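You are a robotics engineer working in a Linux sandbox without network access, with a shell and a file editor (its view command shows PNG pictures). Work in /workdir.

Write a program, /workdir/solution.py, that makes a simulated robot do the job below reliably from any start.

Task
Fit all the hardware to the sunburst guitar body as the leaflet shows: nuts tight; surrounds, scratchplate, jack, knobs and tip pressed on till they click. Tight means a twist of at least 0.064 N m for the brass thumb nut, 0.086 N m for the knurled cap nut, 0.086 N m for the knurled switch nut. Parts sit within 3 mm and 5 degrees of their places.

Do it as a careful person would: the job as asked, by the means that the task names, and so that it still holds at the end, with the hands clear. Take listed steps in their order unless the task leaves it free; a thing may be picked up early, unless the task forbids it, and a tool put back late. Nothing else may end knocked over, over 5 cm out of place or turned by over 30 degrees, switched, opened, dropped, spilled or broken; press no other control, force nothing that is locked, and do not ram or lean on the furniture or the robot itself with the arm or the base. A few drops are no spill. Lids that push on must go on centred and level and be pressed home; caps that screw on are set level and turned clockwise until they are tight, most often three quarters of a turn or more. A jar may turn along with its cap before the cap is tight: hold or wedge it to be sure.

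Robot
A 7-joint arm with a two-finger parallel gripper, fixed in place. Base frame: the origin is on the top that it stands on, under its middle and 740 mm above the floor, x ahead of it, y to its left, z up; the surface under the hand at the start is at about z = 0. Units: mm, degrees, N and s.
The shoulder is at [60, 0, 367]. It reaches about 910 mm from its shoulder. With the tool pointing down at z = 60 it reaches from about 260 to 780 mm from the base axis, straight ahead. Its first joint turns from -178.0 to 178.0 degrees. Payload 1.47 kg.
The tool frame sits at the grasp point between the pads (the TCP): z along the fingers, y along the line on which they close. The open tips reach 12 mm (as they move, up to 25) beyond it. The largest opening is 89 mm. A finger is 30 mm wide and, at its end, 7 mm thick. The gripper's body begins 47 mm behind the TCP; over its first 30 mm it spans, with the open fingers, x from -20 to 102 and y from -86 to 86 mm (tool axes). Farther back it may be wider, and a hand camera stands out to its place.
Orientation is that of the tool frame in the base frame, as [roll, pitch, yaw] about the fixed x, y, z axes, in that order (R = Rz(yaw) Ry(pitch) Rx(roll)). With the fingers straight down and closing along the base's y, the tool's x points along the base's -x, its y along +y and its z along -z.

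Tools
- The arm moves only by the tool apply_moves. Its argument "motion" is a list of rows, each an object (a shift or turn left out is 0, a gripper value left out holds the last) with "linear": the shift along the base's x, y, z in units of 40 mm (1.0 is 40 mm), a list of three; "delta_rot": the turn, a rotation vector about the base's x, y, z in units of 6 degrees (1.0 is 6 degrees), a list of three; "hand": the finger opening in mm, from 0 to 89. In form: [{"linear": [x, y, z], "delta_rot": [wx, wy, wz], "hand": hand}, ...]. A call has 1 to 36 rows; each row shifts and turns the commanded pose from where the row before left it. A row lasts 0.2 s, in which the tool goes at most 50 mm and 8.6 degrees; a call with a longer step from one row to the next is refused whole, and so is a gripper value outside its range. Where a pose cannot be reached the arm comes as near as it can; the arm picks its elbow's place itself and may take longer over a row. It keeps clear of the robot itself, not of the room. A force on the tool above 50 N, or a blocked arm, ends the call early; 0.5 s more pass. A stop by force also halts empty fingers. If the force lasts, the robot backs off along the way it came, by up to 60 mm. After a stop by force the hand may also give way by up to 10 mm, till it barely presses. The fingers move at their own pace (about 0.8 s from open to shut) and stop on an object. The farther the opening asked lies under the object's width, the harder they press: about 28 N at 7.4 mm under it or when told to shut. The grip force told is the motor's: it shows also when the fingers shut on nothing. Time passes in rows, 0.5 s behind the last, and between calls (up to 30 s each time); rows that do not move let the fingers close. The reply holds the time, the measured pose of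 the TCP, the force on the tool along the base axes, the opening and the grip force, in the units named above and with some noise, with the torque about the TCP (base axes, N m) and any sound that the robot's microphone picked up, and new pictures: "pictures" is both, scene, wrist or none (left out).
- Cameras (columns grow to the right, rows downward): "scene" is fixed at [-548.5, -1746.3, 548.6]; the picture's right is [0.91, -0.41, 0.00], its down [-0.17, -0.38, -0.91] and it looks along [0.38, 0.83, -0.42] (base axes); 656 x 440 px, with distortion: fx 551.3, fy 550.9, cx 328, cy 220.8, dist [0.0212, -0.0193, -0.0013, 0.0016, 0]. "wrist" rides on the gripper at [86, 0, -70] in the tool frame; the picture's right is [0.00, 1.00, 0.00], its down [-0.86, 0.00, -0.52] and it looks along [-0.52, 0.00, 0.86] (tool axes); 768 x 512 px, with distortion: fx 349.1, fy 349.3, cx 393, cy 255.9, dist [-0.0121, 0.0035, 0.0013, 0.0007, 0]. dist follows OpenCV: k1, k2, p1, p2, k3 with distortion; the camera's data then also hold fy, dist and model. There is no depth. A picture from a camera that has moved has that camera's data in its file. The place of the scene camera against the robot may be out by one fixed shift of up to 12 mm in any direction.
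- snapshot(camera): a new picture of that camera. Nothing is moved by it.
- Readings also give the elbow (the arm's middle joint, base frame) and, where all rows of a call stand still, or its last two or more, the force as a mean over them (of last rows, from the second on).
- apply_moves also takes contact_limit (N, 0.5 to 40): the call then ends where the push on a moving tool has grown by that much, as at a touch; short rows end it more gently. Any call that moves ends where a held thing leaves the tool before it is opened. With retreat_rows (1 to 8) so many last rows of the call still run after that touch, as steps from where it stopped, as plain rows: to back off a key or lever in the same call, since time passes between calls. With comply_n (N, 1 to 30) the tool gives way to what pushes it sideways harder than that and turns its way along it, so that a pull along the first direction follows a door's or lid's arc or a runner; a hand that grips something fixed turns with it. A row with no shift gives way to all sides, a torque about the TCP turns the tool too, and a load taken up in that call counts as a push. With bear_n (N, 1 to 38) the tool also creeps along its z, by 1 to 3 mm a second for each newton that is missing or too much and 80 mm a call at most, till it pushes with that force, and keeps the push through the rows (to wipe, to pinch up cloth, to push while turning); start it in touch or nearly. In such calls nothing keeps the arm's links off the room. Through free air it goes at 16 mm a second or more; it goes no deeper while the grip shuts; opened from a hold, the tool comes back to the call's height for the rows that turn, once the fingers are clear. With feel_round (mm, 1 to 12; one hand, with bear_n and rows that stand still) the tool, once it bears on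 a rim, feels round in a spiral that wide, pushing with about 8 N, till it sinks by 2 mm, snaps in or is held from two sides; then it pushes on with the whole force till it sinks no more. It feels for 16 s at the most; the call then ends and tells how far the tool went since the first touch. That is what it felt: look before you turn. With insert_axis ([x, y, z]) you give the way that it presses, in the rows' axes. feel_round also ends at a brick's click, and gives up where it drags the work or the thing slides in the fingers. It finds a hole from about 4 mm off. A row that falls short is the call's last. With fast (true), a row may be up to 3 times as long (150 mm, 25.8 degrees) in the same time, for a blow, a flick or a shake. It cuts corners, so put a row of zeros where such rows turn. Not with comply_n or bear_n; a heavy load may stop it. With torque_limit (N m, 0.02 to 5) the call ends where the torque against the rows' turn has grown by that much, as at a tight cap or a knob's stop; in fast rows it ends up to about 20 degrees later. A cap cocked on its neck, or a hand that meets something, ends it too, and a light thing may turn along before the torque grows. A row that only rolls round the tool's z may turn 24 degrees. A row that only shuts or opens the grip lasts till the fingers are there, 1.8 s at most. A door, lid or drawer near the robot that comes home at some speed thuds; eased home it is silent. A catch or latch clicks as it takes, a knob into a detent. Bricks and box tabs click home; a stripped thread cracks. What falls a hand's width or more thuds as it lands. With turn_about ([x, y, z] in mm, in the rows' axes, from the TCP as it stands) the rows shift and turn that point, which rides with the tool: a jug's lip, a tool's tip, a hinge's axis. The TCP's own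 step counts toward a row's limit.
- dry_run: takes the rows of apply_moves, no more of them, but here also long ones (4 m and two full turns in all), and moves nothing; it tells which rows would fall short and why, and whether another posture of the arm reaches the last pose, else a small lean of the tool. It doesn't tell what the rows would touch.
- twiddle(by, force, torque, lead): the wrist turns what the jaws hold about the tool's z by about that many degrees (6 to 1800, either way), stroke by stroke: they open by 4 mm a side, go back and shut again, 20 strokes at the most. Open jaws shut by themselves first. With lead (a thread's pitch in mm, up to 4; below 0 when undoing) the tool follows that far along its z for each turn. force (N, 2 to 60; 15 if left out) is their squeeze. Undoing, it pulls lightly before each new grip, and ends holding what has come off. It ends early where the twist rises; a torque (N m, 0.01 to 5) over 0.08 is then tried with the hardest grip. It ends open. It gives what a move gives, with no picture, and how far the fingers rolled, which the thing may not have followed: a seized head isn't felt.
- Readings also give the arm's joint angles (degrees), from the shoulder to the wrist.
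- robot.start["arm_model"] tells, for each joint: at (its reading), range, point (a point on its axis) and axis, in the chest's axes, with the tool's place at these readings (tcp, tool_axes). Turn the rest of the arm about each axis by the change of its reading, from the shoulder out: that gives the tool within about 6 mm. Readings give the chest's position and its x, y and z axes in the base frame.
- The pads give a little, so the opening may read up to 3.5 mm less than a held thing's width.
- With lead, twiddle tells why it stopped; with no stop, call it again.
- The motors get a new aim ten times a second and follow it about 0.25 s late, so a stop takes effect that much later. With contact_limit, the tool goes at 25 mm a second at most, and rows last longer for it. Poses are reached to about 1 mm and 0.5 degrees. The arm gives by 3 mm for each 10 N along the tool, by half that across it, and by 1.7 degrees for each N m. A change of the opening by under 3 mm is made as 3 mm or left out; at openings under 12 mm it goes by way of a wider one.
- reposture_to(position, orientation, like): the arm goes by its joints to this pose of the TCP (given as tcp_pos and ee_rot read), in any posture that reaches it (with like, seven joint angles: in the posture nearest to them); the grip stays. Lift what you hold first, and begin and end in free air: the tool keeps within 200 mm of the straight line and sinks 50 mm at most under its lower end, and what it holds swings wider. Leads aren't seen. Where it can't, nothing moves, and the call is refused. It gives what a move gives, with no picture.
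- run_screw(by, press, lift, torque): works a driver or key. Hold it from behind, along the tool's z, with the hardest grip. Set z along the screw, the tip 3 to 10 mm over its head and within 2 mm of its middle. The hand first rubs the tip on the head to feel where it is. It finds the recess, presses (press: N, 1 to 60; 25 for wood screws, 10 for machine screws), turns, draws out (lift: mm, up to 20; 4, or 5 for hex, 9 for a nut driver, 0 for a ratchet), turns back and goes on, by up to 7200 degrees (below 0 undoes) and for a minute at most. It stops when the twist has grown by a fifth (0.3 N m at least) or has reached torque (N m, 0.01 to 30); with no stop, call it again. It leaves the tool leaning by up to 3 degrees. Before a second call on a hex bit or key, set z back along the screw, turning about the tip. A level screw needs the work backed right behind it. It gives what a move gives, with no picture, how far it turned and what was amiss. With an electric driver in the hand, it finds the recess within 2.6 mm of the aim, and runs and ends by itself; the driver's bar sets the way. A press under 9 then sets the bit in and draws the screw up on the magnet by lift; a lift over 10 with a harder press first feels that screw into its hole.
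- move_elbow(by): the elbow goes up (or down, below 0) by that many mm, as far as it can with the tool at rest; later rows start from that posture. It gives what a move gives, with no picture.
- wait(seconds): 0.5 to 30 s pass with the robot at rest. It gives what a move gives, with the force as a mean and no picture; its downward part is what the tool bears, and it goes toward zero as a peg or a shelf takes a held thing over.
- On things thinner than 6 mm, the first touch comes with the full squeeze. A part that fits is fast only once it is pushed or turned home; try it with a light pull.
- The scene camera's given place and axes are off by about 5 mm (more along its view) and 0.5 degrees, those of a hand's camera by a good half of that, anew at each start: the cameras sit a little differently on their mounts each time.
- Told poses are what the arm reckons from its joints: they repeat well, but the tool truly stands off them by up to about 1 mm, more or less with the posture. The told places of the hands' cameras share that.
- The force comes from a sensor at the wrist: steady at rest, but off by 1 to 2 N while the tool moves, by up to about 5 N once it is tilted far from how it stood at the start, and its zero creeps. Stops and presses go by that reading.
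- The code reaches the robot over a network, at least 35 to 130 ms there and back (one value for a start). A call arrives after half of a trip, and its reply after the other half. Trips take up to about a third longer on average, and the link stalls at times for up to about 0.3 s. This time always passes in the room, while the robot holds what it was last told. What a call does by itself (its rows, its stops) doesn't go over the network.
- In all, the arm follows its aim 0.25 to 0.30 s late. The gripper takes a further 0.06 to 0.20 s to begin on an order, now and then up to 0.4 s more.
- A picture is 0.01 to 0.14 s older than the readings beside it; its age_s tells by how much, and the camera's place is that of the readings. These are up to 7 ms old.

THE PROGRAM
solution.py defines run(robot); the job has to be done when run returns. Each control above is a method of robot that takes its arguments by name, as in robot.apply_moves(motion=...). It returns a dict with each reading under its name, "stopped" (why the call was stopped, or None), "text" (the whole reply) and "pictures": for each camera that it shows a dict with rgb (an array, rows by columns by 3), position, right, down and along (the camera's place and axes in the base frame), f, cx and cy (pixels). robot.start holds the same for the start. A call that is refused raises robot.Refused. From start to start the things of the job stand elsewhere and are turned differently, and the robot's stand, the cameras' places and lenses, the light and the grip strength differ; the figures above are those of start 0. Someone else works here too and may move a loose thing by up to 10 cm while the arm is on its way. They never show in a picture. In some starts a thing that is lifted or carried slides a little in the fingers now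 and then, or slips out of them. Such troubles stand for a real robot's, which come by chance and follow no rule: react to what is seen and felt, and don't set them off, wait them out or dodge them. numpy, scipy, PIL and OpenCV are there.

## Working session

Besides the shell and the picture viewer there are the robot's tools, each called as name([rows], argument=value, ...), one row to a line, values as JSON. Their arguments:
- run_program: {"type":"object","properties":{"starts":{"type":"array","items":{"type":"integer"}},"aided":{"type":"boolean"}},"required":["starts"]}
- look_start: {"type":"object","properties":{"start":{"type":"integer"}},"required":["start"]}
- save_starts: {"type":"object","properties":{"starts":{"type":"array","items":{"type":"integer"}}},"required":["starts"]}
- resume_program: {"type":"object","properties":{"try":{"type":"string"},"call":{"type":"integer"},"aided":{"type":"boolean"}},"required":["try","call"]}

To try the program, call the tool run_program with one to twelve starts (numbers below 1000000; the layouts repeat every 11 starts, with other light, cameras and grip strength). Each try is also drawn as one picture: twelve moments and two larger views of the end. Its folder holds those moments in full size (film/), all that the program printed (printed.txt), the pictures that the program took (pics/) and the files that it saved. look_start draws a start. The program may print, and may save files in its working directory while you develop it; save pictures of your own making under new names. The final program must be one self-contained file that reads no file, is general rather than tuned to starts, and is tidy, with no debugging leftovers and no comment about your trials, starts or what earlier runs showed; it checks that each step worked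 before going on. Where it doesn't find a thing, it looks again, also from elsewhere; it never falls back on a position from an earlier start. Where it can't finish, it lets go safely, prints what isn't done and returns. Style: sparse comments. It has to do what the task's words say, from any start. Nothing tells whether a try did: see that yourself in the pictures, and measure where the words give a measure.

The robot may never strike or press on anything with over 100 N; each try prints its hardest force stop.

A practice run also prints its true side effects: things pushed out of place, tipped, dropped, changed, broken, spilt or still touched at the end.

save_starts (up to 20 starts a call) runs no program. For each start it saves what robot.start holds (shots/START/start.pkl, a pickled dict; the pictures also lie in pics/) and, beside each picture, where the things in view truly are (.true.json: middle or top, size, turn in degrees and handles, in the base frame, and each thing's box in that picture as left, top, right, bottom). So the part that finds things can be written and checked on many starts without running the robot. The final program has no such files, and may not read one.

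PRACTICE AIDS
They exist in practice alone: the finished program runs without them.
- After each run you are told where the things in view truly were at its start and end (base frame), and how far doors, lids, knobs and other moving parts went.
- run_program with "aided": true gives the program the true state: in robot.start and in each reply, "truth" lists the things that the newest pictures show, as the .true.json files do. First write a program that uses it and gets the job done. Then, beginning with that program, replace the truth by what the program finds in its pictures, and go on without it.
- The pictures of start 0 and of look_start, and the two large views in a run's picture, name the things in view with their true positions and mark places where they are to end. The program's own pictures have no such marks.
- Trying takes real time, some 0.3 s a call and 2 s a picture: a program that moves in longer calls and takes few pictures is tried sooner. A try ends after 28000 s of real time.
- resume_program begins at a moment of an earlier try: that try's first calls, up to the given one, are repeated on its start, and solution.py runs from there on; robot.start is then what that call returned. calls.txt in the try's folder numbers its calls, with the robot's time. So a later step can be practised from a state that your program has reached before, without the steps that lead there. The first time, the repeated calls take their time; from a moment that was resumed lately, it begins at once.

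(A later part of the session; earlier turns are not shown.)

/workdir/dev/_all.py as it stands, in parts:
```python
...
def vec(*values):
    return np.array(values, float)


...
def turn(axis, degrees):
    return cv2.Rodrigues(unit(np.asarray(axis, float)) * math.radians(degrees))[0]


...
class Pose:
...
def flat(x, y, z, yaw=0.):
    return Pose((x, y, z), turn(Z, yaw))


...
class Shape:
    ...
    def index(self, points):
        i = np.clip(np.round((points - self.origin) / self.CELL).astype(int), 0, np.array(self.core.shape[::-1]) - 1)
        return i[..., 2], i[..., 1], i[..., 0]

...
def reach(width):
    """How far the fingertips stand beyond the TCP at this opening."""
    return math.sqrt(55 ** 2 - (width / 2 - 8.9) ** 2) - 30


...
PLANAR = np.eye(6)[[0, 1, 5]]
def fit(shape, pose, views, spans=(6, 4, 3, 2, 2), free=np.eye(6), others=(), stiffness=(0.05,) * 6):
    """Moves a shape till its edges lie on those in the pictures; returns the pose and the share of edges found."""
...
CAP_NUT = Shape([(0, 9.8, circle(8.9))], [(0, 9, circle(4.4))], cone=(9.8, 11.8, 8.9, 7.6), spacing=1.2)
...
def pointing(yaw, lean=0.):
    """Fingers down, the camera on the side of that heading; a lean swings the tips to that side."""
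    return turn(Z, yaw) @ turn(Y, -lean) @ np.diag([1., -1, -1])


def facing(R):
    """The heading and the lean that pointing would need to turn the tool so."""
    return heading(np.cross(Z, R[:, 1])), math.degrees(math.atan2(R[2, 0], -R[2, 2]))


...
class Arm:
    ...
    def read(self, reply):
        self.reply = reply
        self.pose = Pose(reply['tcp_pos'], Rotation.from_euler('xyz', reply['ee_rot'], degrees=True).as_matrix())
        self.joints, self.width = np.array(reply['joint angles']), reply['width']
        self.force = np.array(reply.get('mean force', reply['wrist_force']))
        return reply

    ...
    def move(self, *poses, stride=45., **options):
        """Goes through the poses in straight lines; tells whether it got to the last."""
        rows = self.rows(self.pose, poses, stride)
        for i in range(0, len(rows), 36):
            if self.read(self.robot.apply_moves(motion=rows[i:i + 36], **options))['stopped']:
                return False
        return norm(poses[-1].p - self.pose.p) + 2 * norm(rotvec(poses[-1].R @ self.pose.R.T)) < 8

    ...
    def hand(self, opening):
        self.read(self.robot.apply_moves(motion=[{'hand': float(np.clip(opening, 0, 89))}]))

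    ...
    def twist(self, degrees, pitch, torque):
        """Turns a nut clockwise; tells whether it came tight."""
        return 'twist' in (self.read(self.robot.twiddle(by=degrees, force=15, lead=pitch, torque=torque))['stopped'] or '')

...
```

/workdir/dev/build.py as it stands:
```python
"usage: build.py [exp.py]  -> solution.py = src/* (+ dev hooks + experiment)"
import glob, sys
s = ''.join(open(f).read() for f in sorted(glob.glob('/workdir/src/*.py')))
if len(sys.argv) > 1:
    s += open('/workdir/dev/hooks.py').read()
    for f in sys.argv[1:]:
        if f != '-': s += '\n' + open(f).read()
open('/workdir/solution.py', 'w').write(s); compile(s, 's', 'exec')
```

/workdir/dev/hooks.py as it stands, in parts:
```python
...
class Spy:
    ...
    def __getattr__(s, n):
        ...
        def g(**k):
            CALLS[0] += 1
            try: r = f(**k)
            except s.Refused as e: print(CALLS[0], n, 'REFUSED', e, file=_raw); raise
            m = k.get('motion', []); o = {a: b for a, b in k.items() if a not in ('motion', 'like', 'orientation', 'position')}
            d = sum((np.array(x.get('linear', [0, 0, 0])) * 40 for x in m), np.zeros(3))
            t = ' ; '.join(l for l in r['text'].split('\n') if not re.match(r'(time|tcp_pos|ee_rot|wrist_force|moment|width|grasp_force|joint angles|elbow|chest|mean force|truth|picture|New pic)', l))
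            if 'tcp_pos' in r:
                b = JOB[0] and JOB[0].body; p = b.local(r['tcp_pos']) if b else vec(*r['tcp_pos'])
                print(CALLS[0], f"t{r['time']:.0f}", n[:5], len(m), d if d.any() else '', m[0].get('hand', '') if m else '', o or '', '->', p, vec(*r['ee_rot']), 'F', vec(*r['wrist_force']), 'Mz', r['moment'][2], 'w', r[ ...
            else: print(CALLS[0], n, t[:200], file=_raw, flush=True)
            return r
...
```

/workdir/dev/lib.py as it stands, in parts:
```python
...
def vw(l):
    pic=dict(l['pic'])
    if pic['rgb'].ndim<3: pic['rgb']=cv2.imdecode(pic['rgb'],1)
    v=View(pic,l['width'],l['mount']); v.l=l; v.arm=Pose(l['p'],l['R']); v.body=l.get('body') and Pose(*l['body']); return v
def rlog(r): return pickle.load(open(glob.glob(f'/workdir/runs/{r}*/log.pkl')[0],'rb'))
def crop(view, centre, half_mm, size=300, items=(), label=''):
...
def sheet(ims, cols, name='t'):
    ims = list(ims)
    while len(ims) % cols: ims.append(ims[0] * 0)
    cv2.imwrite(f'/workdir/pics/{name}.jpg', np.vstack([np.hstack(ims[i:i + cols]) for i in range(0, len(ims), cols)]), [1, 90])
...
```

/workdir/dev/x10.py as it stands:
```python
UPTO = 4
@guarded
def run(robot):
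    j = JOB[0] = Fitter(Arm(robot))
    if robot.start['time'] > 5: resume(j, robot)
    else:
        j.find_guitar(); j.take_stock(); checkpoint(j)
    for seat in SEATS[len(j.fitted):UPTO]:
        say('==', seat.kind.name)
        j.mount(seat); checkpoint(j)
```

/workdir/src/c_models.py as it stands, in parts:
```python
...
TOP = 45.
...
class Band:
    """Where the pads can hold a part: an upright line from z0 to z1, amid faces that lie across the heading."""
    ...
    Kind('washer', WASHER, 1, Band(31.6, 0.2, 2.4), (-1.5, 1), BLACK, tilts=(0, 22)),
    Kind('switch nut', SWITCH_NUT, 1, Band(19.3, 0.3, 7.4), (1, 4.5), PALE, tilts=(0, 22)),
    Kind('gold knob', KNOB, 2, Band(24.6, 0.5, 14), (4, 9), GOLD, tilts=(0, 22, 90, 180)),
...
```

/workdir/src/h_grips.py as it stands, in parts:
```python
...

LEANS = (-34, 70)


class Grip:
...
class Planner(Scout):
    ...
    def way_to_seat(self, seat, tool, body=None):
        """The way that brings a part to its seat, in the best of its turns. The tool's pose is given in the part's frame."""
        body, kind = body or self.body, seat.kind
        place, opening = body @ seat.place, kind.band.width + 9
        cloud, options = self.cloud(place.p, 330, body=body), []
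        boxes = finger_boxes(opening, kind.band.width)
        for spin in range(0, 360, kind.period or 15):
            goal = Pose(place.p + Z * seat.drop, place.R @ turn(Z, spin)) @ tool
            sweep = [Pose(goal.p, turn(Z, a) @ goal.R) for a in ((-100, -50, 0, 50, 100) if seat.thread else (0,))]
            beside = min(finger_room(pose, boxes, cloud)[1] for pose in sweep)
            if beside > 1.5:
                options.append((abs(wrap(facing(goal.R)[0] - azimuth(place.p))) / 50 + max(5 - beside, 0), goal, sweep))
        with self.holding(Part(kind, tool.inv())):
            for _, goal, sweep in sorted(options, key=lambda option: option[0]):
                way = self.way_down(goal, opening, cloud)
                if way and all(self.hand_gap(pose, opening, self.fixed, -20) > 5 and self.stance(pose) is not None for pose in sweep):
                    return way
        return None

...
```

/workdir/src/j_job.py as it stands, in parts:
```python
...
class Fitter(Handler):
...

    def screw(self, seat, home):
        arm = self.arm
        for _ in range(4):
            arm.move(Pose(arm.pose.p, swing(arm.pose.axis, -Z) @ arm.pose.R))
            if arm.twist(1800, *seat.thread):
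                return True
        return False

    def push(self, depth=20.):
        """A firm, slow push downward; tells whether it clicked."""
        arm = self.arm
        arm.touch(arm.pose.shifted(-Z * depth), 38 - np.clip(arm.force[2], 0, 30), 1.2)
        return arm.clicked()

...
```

View /workdir/runs/022_start0/film.png

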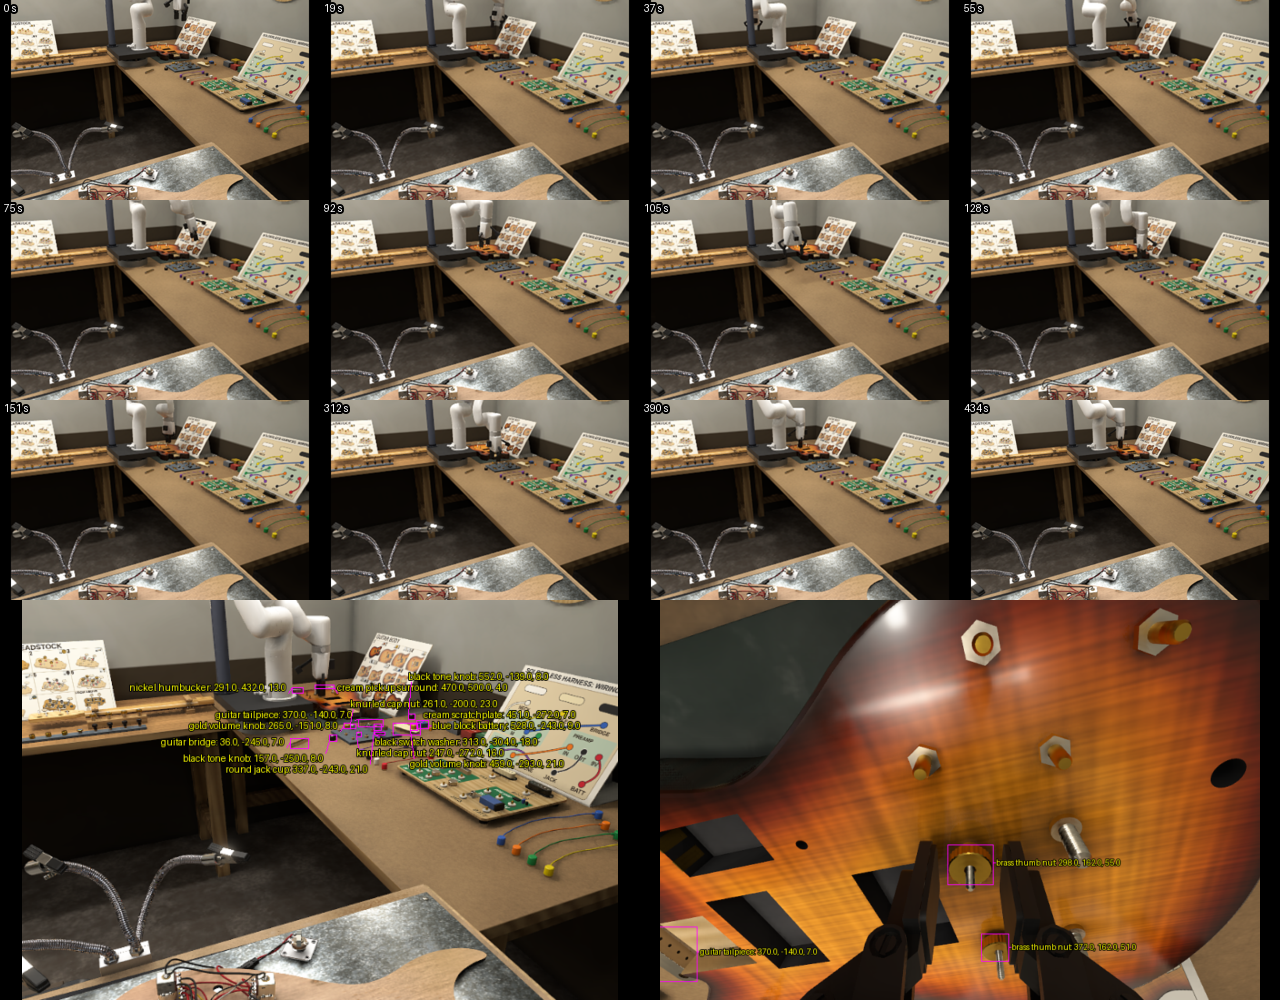

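```bash
cd /workdir
python3 - <<'E'
s=open('src/j_job.py').read()
a=s.index('    def screw('); b=s.index('    def push(')
s=s[:a]+'''    def screw(self, seat, home):
        """Turns the nut in strokes about the yaw of its home pose; tells whether it came tight."""
        arm, (pitch, torque), stroke = self.arm, seat.thread, SWEEP
        for _ in range(round((seat.drop / pitch + 4) * 180 / SWEEP)):
            if arm.twist(stroke, pitch, torque):
                return True
            arm.hand(seat.kind.band.width + 9)
            arm.move(Pose((*home.p[:2], max(arm.pose.p[2], home.p[2])), turn(Z, SWEEP) @ pointing(facing(home.R)[0])))
            stroke = 2 * SWEEP
        return False

'''+s[b:]
open('src/j_job.py','w').write(s)
s=open('src/h_grips.py').read()
s=s.replace("LEANS = (-34, 70)\n","LEANS = (-34, 70)\nSWEEP = 75\n").replace("((-100, -50, 0, 50, 100) if seat.thread else (0,))","(np.linspace(-1.1, 1.1, 5) * SWEEP if seat.thread else (0,))")
open('src/h_grips.py','w').write(s)
s=open('dev/hooks.py').read()
s=s.replace("picture|New pic)'","picture|New pic|joints allow)'").replace("            if 'tcp_pos' in r:","            t = t.replace('the force on the tool changed by as much as was asked', 'CONTACT'); t = re.sub('; the commanded pose now lies[^;]*', '', t)\n            if 'tcp_pos' in r:")
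s=s.replace("CALLS[0] += 1\n","CALLS[0] += n != 'dry_run'\n")
open('dev/hooks.py','w').write(s)
E
sed -i 's/UPTO = 4/UPTO = 10/' dev/x10.py; python3 dev/build.py dev/x10.py; grep -n " 299.0 s" runs/022_start0/calls.txt; head -3 runs/022_start0/calls.txt
```

```text
102:102 299.0 s apply_moves
1 1.6 s apply_moves
2 4.8 s reposture_to
3 6.5 s reposture_to
```

resume_program(try="022_start0", call=102, aided=true)

```text
start 0: the program ran to its end; ended at 660 s after 95 calls; force stops 0; side effects: none; picture: runs/023_start0/film.png
truly, at the start (base frame, mm): guitar bridge middle [36.0, -245.0, 7.0], turned 120.0 degrees; guitar tailpiece middle [370.0, -140.0, 7.0], turned -91.0 degrees; nickel humbucker middle [291.0, 432.0, 13.0], turned 80.0 degrees; blue block battery middle [528.0, -243.0, 9.0], turned 82.0 degrees; black switch washer middle [313.0, -304.0, 18.0], turned -90.0 degrees; brass thumb nut middle [283.0, -239.0, 13.0], turned -81.0 degrees; knurled cap nut middle [261.0, -200.0, 23.0], turned -90.0 degrees; brass thumb nut middle [210.0, -280.0, 13.0], turned -93.0 degrees; knurled cap nut middle [246.0, -272.0, 16.0], turned -85.0 degrees; cream pickup surround middle [470.0, 500.0, 4.0], turned 28.0 degrees; cream scratchplate middle [451.0, -272.0, 7.0], turned 104.0 degrees; knurled switch nut middle [330.0, -199.0, 17.0], turned -86.0 degrees; amber switch tip middle [524.0, -305.0, 6.0], turned -138.0 degrees; gold volume knob middle [459.0, -293.0, 21.0], turned 173.0 degrees; gold volume knob middle [265.0, -151.0, 8.0], turned 129.0 degrees; black tone knob middle [552.0, -139.0, 8.0], turned -115.0 degrees
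truly, at the end (base frame, mm): guitar bridge middle [36.0, -245.0, 7.0], turned 120.0 degrees; guitar tailpiece middle [370.0, -140.0, 7.0], turned -91.0 degrees; nickel humbucker middle [291.0, 432.0, 13.0], turned 80.0 degrees; blue block battery middle [528.0, -243.0, 9.0], turned 82.0 degrees; black switch washer middle [313.0, -304.0, 18.0], turned -90.0 degrees; brass thumb nut middle [370.0, 161.0, 51.0], turned -62.0 degrees; knurled cap nut middle [261.0, -200.0, 23.0], turned -90.0 degrees; brass thumb nut middle [296.0, 161.0, 53.0], turned 51.0 degrees; knurled cap nut middle [247.0, -272.0, 16.0], turned -85.0 degrees; cream pickup surround middle [470.0, 500.0, 4.0], turned 28.0 degrees; cream scratchplate middle [451.0, -272.0, 7.0], turned 104.0 degrees; knurled switch nut middle [330.0, -199.0, 17.0], turned -86.0 degrees; gold volume knob middle [459.0, -293.0, 21.0], turned 173.0 degrees; gold volume knob middle [265.0, -151.0, 8.0], turned 129.0 degrees; black tone knob middle [552.0, -139.0, 8.0], turned -115.0 degrees; black tone knob middle [157.0, -250.0, 8.0], turned 125.0 degrees
CRASH  in run
    j.mount(seat); checkpoint(j)
    ~~~~~~~^^^^^^
  File "solution.py", line 1678, in mount
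    raise GiveUp(f'the {seat.kind.name} is not fast')
<run_path>.GiveUp: the thumb nut is not fast
```

```bash
cd /workdir; head -10 runs/023_start0/out.txt; grep -A16 "insert off" runs/023_start0/raw.txt | cut -c1-260; grep twidd runs/023_start0/raw.txt | cut -c1-260 | tail -4
```

```text
resumed /workdir/runs/022_start0/ck.pkl 1
== thumb nut
  inspect v2 thumb nut [ 397.7 -125.1   12.9] t0 s0.68 [true-est [ 0.2 -1.   0.1] t0]
  take thumb nut lean 0>0 roll -28 bite 4.8 w19.2 miss [-0.2  0.   1.4]
  aim v4 held [ 0.1  0.1 27. ] t0.2 s0.69 [true-est [ 0.3 -0.3  0.2] t0] body [-0.4  0.6] 0.02 s0.54
  aim v5 held [ 0.1  0.1 26.9] t0.0 s0.60 [true-est [ 0.1 -0.4  0.5] t0] body [-0.2  0.4] -0.07 s0.52
  insert off [ 0.1 -0.7  4.2] F[-1.3 -1.4  4. ] clicked False
  screw False off [0.2 0.5 5.9]
  gap v6 2.2 [true-est [ 0.5 -0.7  2.1] t0]
Traceback (most recent call last):
##   insert off [ 0.1 -0.7  4.2] F[-1.3 -1.4  4. ] clicked False
24 t348 twidd 0   {'by': 75, 'force': 15, 'lead': 0.7, 'torque': 0.1} -> [-43.8 -37.9  33.9] [179.5   0.  -44.9] F [0.1 0.  0.2] Mz 0.0 w 29.2 fingers rolled: 75.0 ; strokes: 2
25 t349 apply 1  28.5  -> [-43.8 -37.9  33.9] [179.5   0.  -44.9] F [0.1 0.2 0.1] Mz 0.0 w 29.2 
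26 t353 apply 18 [0.7 0.2 0. ]   -> [-43.6 -38.2  33.6] [179.7  -0.1 104.8] F [ 0.2  0.2 -0.2] Mz -0.01 w 29.2 
27 t362 twidd 0   {'by': 150, 'force': 15, 'lead': 0.7, 'torque': 0.1} -> [-43.4 -37.9  33.4] [-179.7    0.1  -45.1] F [0.1 0.3 0. ] Mz 0.0 w 29.2 fingers rolled: 150.0 ; strokes: 2
28 t362 apply 1  28.5  -> [-43.4 -37.9  33.4] [-179.7    0.1  -45.1] F [-0.1  0.2  0. ] Mz 0.0 w 29.2 
29 t367 apply 18 [0.7 0.6 0. ]   -> [-43.6 -37.8  34.1] [179.8   0.  105. ] F [0.1 0.4 0.1] Mz 0.01 w 29.2 
30 t375 twidd 0   {'by': 150, 'force': 15, 'lead': 0.7, 'torque': 0.1} -> [-43.4 -37.8  33.7] [179.9   0.  -45.1] F [0.1 0.5 0.1] Mz 0.01 w 29.6 fingers rolled: 150.0 ; strokes: 2
31 t376 apply 1  28.5  -> [-43.4 -37.8  33.7] [179.9   0.  -45.1] F [0.1 0.4 0.1] Mz 0.01 w 29.6 
32 t380 apply 18 [0.6 0.6 0. ]   -> [-43.5 -38.2  33.6] [180.    0.  105.1] F [0.2 0.3 0.2] Mz 0.01 w 29.6 
33 t388 twidd 0   {'by': 150, 'force': 15, 'lead': 0.7, 'torque': 0.1} -> [-43.4 -37.6  33.2] [180.    0.4 -45. ] F [ 0.2 -0.1  0.3] Mz 0.0 w 30.8 fingers rolled: 150.0 ; strokes: 2
34 t390 apply 1  28.5  -> [-43.4 -37.6  33.2] [180.    0.4 -45. ] F [ 0.2 -0.1  0.5] Mz 0.0 w 28.0 
35 t394 apply 18 [0.4 0.6 0. ]   -> [-43.  -37.5  33.1] [180.   -0.3 105.1] F [0.  0.  0.4] Mz 0.0 w 28.0 
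36 t402 twidd 0   {'by': 150, 'force': 15, 'lead': 0.7, 'torque': 0.1} -> [-43.9 -38.3  32.6] [-179.8    0.3  -44.7] F [0.1 0.3 0.5] Mz 0.0 w 29.6 fingers rolled: 150.0 ; strokes: 2
37 t403 apply 1  28.5  -> [-43.9 -38.3  32.6] [-179.8    0.3  -44.7] F [0.1 0.3 0.6] Mz 0.0 w 29.6 
38 t408 apply 18 [1.1 0.1 0. ]   -> [-44.4 -35.7  33.1] [179.8  -0.1 104.7] F [0.  0.1 0.1] Mz 0.01 w 29.6 
39 t416 twidd 0   {'by': 150, 'force': 15, 'lead': 0.7, 'torque': 0.1} -> [-43.4 -38.   32.9] [-179.9   -0.1  -45.1] F [0.2 0.2 0.5] Mz -0.01 w 29.2 fingers rolled: 150.0 ; strokes: 2
81 t609 twidd 0   {'by': 150, 'force': 15, 'lead': 0.7, 'torque': 0.1} -> [-42.1 -39.9  35.5] [179.9  -0.1 -44.8] F [0.2 0.4 0.4] Mz 0.01 w 12.8 fingers rolled: 150.0 ; strokes: 2
84 t623 twidd 0   {'by': 150, 'force': 15, 'lead': 0.7, 'torque': 0.1} -> [-41.7 -39.5  36. ] [-180.     0.   -45.3] F [0.  0.7 0.1] Mz 0.01 w 12.8 fingers rolled: 150.0 ; strokes: 2
87 t636 twidd 0   {'by': 150, 'force': 15, 'lead': 0.7, 'torque': 0.1} -> [-41.7 -39.5  35.8] [179.9   0.  -44.9] F [0.2 0.7 0.2] Mz 0.01 w 12.8 fingers rolled: 150.0 ; strokes: 2
90 t651 twidd 0   {'by': 150, 'force': 15, 'lead': 0.7, 'torque': 0.1} -> [-42.  -40.2  36. ] [-179.7    0.2  -45. ] F [0.4 0.6 0.1] Mz 0.01 w 12.8 fingers rolled: 150.0 ; strokes: 2
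```

```bash
cd /workdir; sed -n '/^36 /,/^80 /p' runs/023_start0/raw.txt | grep -v "28.5  ->" | sed "s/{'by.*}//; s/fingers rolled/fr/" | cut -c1-170
```

```text
36 t402 twidd 0    -> [-43.9 -38.3  32.6] [-179.8    0.3  -44.7] F [0.1 0.3 0.5] Mz 0.0 w 29.6 fr: 150.0 ; strokes: 2
38 t408 apply 18 [1.1 0.1 0. ]   -> [-44.4 -35.7  33.1] [179.8  -0.1 104.7] F [0.  0.1 0.1] Mz 0.01 w 29.6 
39 t416 twidd 0    -> [-43.4 -38.   32.9] [-179.9   -0.1  -45.1] F [0.2 0.2 0.5] Mz -0.01 w 29.2 fr: 150.0 ; strokes: 2
41 t421 apply 18 [0.8 0.6 0. ]   -> [-43.2 -37.8  33. ] [-180.     0.1  105. ] F [0.2 0.3 0.3] Mz 0.01 w 29.6 
42 t429 twidd 0    -> [-43.9 -38.3  32.5] [179.8  -0.1 -45.2] F [0.1 0.2 0.3] Mz -0.01 w 29.2 fr: 150.0 ; strokes: 2
44 t434 apply 18 [1.1 0.1 0. ]   -> [-44.3 -36.3  32.8] [-179.9    0.1  105.3] F [0.  0.3 0.4] Mz 0.01 w 29.2 
45 t442 twidd 0    -> [-43.9 -38.2  32.9] [-179.8    0.2  -45.1] F [0.3 0.1 0.3] Mz 0.0 w 30.4 fr: 150.0 ; strokes: 2
47 t448 apply 18 [1.  0.1 0. ]   -> [-44.6 -35.9  33.1] [179.8   0.1 105.1] F [0.  0.3 0.5] Mz -0.01 w 27.2 
48 t456 twidd 0    -> [-43.9 -38.3  33.1] [180.    0.  -45.1] F [0.2 0.2 0.1] Mz 0.01 w 29.6 fr: 150.0 ; strokes: 2
50 t462 apply 18 [1.1 0.1 0. ]   -> [-44.1 -36.5  33.1] [-179.7    0.   105.4] F [0.3 0.1 0.3] Mz 0.01 w 29.6 
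51 t470 twidd 0    -> [-43.8 -37.8  33.1] [-179.8    0.1  -44.6] F [0.  0.5 0.2] Mz 0.0 w 29.6 fr: 150.0 ; strokes: 2
53 t475 apply 18 [0.6 0.2 0. ]   -> [-43.5 -37.7  33.2] [179.8   0.  104.8] F [0.1 0.6 0.4] Mz 0.01 w 29.6 
54 t484 twidd 0    -> [-41.5 -39.4  36.8] [-179.7   -0.1  -45.2] F [0.  0.5 0.2] Mz 0.01 w 30.0 fr: 150.0 ; strokes: 2
56 t489 apply 18 [2.2 2.5 0. ]   -> [-42.8 -37.8  36.7] [179.9  -0.1 105. ] F [0.2 0.6 0.6] Mz 0.01 w 30.0 
57 t497 twidd 0    -> [-42.2 -39.7  36.8] [-179.8   -0.1  -45.2] F [0.1 0.4 0.2] Mz 0.01 w 12.8 fr: 150.0 ; strokes: 2
59 t503 apply 18 [2.5 1.8 0. ]   -> [-43.8 -38.2  36.9] [179.9   0.1 105.3] F [0.  0.6 0. ] Mz 0.0 w 28.0 
60 t511 twidd 0    -> [-41.8 -39.5  36.3] [180.   -0.1 -45. ] F [0.2 0.4 0.3] Mz 0.01 w 12.8 fr: 150.0 ; strokes: 2
62 t517 apply 18 [2.3 2.2 0. ]   -> [-43.3 -38.   36.2] [179.9   0.1 105. ] F [-0.3  0.3  0.4] Mz 0.0 w 28.0 
63 t525 twidd 0    -> [-42.4 -40.3  35.6] [-179.9    0.   -44.9] F [0.2 0.6 0.9] Mz 0.01 w 12.8 fr: 150.0 ; strokes: 2
65 t531 apply 18 [3.2 1.7 0. ]   -> [-44.4 -37.8  35.5] [179.6   0.1 104.9] F [0.4 0.4 0.4] Mz 0.01 w 28.8 
66 t539 twidd 0    -> [-42.1 -39.9  35.8] [-179.8   -0.3  -45. ] F [0.  0.4 0.2] Mz 0.0 w 12.8 fr: 150.0 ; strokes: 2
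68 t545 apply 18 [2.7 1.9 0. ]   -> [-43.1 -35.9  35.9] [179.8   0.  105.2] F [0.1 0.9 0.5] Mz 0.01 w 28.0 
69 t554 twidd 0    -> [-42.  -39.7  35.7] [179.9   0.  -45.2] F [0.  0.6 0.3] Mz 0.02 w 12.8 fr: 150.0 ; strokes: 2
71 t559 apply 18 [2.5 2.  0. ]   -> [-43.6 -38.   36.1] [-179.9   -0.1  105.2] F [-0.2  0.6  0.2] Mz 0.01 w 28.0 
72 t567 twidd 0    -> [-41.8 -39.5  35.8] [180.    0.3 -45. ] F [0.  0.5 0.2] Mz 0.02 w 12.8 fr: 150.0 ; strokes: 2
74 t573 apply 18 [2.4 2.1 0. ]   -> [-44.1 -38.1  36.4] [179.9   0.  105. ] F [0.  0.6 0.2] Mz 0.02 w 28.0 
75 t581 twidd 0    -> [-42.1 -40.   36.3] [-179.7    0.2  -45.1] F [-0.1  0.5  0.3] Mz 0.02 w 12.8 fr: 150.0 ; strokes: 2
77 t586 apply 18 [2.8 1.9 0. ]   -> [-43.8 -36.7  36.9] [-179.9   -0.2  105.3] F [-0.2  0.5  0.3] Mz 0.0 w 28.0 
78 t595 twidd 0    -> [-41.7 -39.8  35.9] [-179.7   -0.1  -45. ] F [0.1 0.7 0.3] Mz 0.02 w 12.8 fr: 150.0 ; strokes: 2
80 t601 apply 18 [2.6 2.3 0. ]   -> [-44.2 -37.6  36.3] [179.8   0.1 105.4] F [0.1 0.5 0.5] Mz 0.02 w 28.0 
```

```bash
cd /workdir; python3 - <<'E'
s=open('src/j_job.py').read()
a=s.index('    def screw('); b=s.index('    def push(')
s=s[:a]+'''    def screw(self, seat, home):
        """Turns the nut in strokes about the yaw of the tool's home pose; tells whether it came tight."""
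        arm, (pitch, torque), stroke, width = self.arm, seat.thread, SWEEP, seat.kind.band.width
        low = vec(*home.p[:2], TOP + seat.place.p[2] + seat.kind.tips[0] + reach(width))
        for _ in range(round((seat.drop / pitch + 4) * 180 / SWEEP)):
            if arm.twist(stroke, pitch, torque):
                return True
            if arm.width < width + 2:
                break
            miss, stroke = low - arm.pose.p, 2 * SWEEP
            arm.move(Pose(arm.pose.p + miss * (np.abs(miss) > (1.5, 1.5, 0.8)), pointing(facing(home.R)[0] + SWEEP)))
        return False

'''+s[b:]
open('src/j_job.py','w').write(s)
s=open('src/c_models.py').read()
s=s.replace("Band(19.3, 0.3, 7.4), (1, 4.5)","Band(19.3, 0.3, 7.4), (1.5, 4.5)")
open('src/c_models.py','w').write(s)
s=open('dev/hooks.py').read()
s=s.replace("'w', r['width'], t[:400]","'w', r['width'], t[:300], np.round(r['joint angles']).astype(int) if n != 'apply_moves' else ''")
open('dev/hooks.py','w').write(s)
E
python3 dev/build.py dev/x10.py
```

```text
(no output)
```

resume_program(try="022_start0", call=102, aided=true)

```text
start 0: the program ran to its end; ended at 649 s after 123 calls; force stops 0; side effects: none; picture: runs/024_start0/film.png
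truly, at the start (base frame, mm): guitar bridge middle [36.0, -245.0, 7.0], turned 120.0 degrees; guitar tailpiece middle [370.0, -140.0, 7.0], turned -91.0 degrees; nickel humbucker middle [291.0, 432.0, 13.0], turned 80.0 degrees; blue block battery middle [528.0, -243.0, 9.0], turned 82.0 degrees; black switch washer middle [313.0, -304.0, 18.0], turned -90.0 degrees; brass thumb nut middle [283.0, -239.0, 13.0], turned -81.0 degrees; knurled cap nut middle [261.0, -200.0, 23.0], turned -90.0 degrees; brass thumb nut middle [210.0, -280.0, 13.0], turned -93.0 degrees; knurled cap nut middle [246.0, -272.0, 16.0], turned -85.0 degrees; cream pickup surround middle [470.0, 500.0, 4.0], turned 28.0 degrees; cream scratchplate middle [451.0, -272.0, 7.0], turned 104.0 degrees; knurled switch nut middle [330.0, -199.0, 17.0], turned -86.0 degrees; amber switch tip middle [524.0, -305.0, 6.0], turned -138.0 degrees; gold volume knob middle [459.0, -293.0, 21.0], turned 173.0 degrees; gold volume knob middle [265.0, -151.0, 8.0], turned 129.0 degrees; black tone knob middle [552.0, -139.0, 8.0], turned -115.0 degrees
truly, at the end (base frame, mm): guitar bridge middle [335.0, 162.0, 61.0], turned -90.0 degrees; guitar tailpiece middle [335.0, 208.0, 55.0], turned -90.0 degrees; nickel humbucker middle [291.0, 432.0, 13.0], turned 80.0 degrees; blue block battery middle [528.0, -243.0, 9.0], turned 82.0 degrees; black switch washer middle [313.0, -304.0, 18.0], turned -90.0 degrees; knurled cap nut middle [261.0, -200.0, 23.0], turned -90.0 degrees; knurled cap nut middle [209.0, -228.0, 16.0], turned -74.0 degrees; cream pickup surround middle [470.0, 500.0, 4.0], turned 28.0 degrees; cream scratchplate middle [451.0, -272.0, 7.0], turned 104.0 degrees; knurled switch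 nut middle [330.0, -199.0, 17.0], turned -86.0 degrees; amber switch tip middle [524.0, -305.0, 6.0], turned -138.0 degrees; gold volume knob middle [459.0, -293.0, 21.0], turned 173.0 degrees; gold volume knob middle [265.0, -151.0, 8.0], turned 129.0 degrees; black tone knob middle [552.0, -139.0, 8.0], turned -115.0 degrees; black tone knob middle [157.0, -250.0, 8.0], turned 125.0 degrees; round jack cup middle [337.0, -243.0, 21.0], turned 21.0 degrees
CRASH  r = f(j, *a, **k)
             ~^^^^^^^^^^^^
  File "solution.py", line 1536, in take
    raise Setback(f'the fingers missed the {part.kind.name}')
<run_path>.Setback: the fingers missed the cap nut
```

```bash
cd /workdir; sed '/Traceback/,$d' runs/024_start0/out.txt; grep twidd runs/024_start0/raw.txt | sed "s/{'by.*}//; s/fingers rolled/fr/" | cut -c1-200 | awk 'NR%4==1'; grep twidd runs/024_start0/raw.txt | tail -1 | cut -c1-250; tail -32 runs/024_start0/raw.txt | sed '/Traceback/,$d' | cut -c1-220 | tail -9
```

```text
resumed /workdir/runs/022_start0/ck.pkl 1
== thumb nut
  inspect v2 thumb nut [ 397.7 -125.    12.9] t0 s0.68 [true-est [ 0.2 -1.1  0.1] t0]
  take thumb nut lean 0>0 roll -28 bite 4.8 w19.2 miss [0.4 0.  2.1]
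  aim v4 held [ 0.5  0.  27.7] t0.1 s0.70 [true-est [-0.3  0.   0.4] t0] body [-0.2  0.4] 0.00 s0.55
  aim v5 held [ 0.7  0.1 27.6] t0.1 s0.60 [true-est [-0.5 -0.4 -0.1] t0] body [-0.4  0.5] -0.02 s0.53
  insert off [ 0.6 -0.8  4.5] F[-2.3 -0.5  5. ] clicked False
  screw True off [ 0.5 -0.3 -2.2]
  gap v6 0.6 [true-est [ 0.3 -0.7  0.1] t0]
CK n=2 t=534.0 call=55
== tailpiece
  inspect v9 tailpiece [257.8  34.6   6.5] t0 s0.68 [true-est [ 0.3 -0.6  0.5] t0]
  take tailpiece lean 0>0 roll 23 bite 10.0 w18.0 miss [0.4 0.  0.6]
  aim v11 held [ 0.3 -0.4 27.4] t0.4 s0.65 [true-est [ 0.1 -0.4  0.2] t0] body [0.2 0.4] 0.02 s0.55
  aim v12 held [-0.1 -0.5 27.2] t0.2 s0.63 [true-est [ 0.2 -0.5 -0.3] t0] body [0.4 0.1] 0.11 s0.48
  insert off [-0.4 -0.1  0.5] F[-0.4  0.2  3.3] clicked False
  gap v13 0.6 [true-est [-0.4 -0.8  0.5] t0]
CK n=3 t=576.9 call=82
== bridge
  inspect v16 bridge [ 362.4 -299.2    5.2] t0 s0.70 [true-est [ 0.2 -0.9  1.8] t0]
  take bridge lean 0>0 roll -55 bite 8.5 w12.8 miss [-0.1  0.  -0.3]
  aim v18 held [ 1.  -0.5 26. ] t0.3 s0.67 [true-est [ 0.  -0.5  1.1] t0] body [-0. -0.] 0.04 s0.55
  aim v19 held [ 1.2 -0.6 25.8] t0.2 s0.69 [true-est [ 0.4 -1.3  1. ] t0] body [-0.2  0.3] 0.16 s0.54
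  insert off [ 0.2 -0.   0.5] F[0.3 0.8 0.6] clicked False
  gap v20 0.5 [true-est [ 0.  -0.6  1.8] t0]
CK n=4 t=620.5 call=107
== cap nut
  inspect v23 cap nut [390.1 -89.1  15.9] t0 s0.54 [true-est [-0.1 -1.   0.1] t0]
  !! take t649 v24: the fingers missed the cap nut
24 t347 twidd 0    -> [-43.8 -38.1  34.9] [179.7   0.1 -44.9] F [0.1 0.  0.2] Mz 0.01 w 29.2 fr: 75.0 ; strokes: 2 [ 46   6 -10 165   7  10  74]
32 t398 twidd 0    -> [-43.8 -38.2  28.2] [179.8  -0.1 -44.9] F [-0.1  0.1  0.4] Mz 0.0 w 29.6 fr: 150.0 ; strokes: 2 [ 43   8  -7 165   6   8  75]
40 t448 twidd 0    -> [-43.9 -38.3  29.4] [179.9   0.1 -45. ] F [0.4 0.4 0.4] Mz 0.0 w 30.8 fr: 150.0 ; strokes: 2 [ 38   8  -3 165   4   8  77]
48 t498 twidd 0    -> [-43.4 -38.4  29.2] [-179.8    0.3  -44.8] F [-0.1  0.5  0.2] Mz 0.02 w 29.2 fr: 150.0 ; strokes: 2 [ 36   8  -1 165   4   7  76]
52 t531 twidd 0   {'by': 150, 'force': 15, 'lead': 0.7, 'torque': 0.1} -> [-43.2 -38.   28.4] [-179.9    0.2   16.6] F [0.  0.8 0.2] Mz 0.01 w 29.6 fingers rolled: 106.0 ; strokes: 3 ; stopped: the twist at the wrist rose to the torque asked for [ 24
116 t636 apply 1  26.8  -> [389.3 -91.4  42. ] [-179.8   -1.1    4.5] F [0.  0.4 0.3] Mz 0.02 w 26.8  
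117 t640 repos 0    -> [390.  -90.2  46.8] [-179.9    0.2 -135.1] F [-0.2  0.5  0.1] Mz 0.02 w 26.8  [-55   8  -1 157   1  15  78]
118 t641 apply 1   {'pictures': 'wrist'} -> [390.1 -90.2  46.8] [-179.9    0.2 -135. ] F [-0.3  0.6  0.1] Mz 0.02 w 26.8  
119 t644 apply 10 [  0.    0.2 -45.8]  {'contact_limit': 6.0} -> [390.1 -89.2   1. ] [-179.8   -0.2 -135.1] F [0.  0.7 0.1] Mz 0.01 w 26.4  
120 t645 apply 5 [-1.   0.2 -9. ]  {'contact_limit': 4.0} -> [389.3 -90.7  -8.2] [ 179.5    0.1 -135.1] F [0.2 0.6 0.2] Mz 0.01 w 26.8  
121 t647 apply 1  0.0  -> [389.3 -90.7  -8.1] [ 179.5    0.1 -135.1] F [0.1 0.7 0.3] Mz 0.02 w 0.0  
122 t648 apply 1  26.8  -> [389.3 -90.7  -8.1] [ 179.5    0.1 -135.1] F [0.1 0.7 0.3] Mz 0.01 w 26.8  
123 t649 apply 4 [ 0.   0.  55.1]   -> [389.6 -90.9  47.6] [ 179.7    0.  -135. ] F [-0.2  0.6  0.5] Mz 0.02 w 26.8  
##   !! take t649 v24: the fingers missed the cap nut
```

```bash
cd /workdir; python3 - <<'E'
exec(open('/workdir/dev/lib.py').read())
L=rlog('024')
for i in (21,22,23,24):
    print(i,L[i]['time'],[t['centre'] for t in L[i]['truth'] if 'cap nut' in t['name']])
v=vw(L[24]); c=vec(246,-272.5,16)
P=flat(246,-272.5,10)
print(fit(CAP_NUT,P,[v],(7,5,3,2),PLANAR,(),(1.,)*6)[1])
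sheet([crop(vw(L[i]),c,70,400,[(CAP_NUT,P)],str(i)) for i in (23,24)],2)
E
```

```text
21 626.9 [[261.0, -200.0, 23.0], [246.0, -272.0, 16.0]]
22 630.0 [[261.0, -200.0, 23.0], [246.0, -272.0, 16.0]]
23 633.0 [[261.0, -200.0, 23.0], [246.0, -272.0, 16.0]]
24 640.8 [[261.0, -200.0, 23.0], [246.0, -272.0, 16.0]]
0.5934313007825807
```

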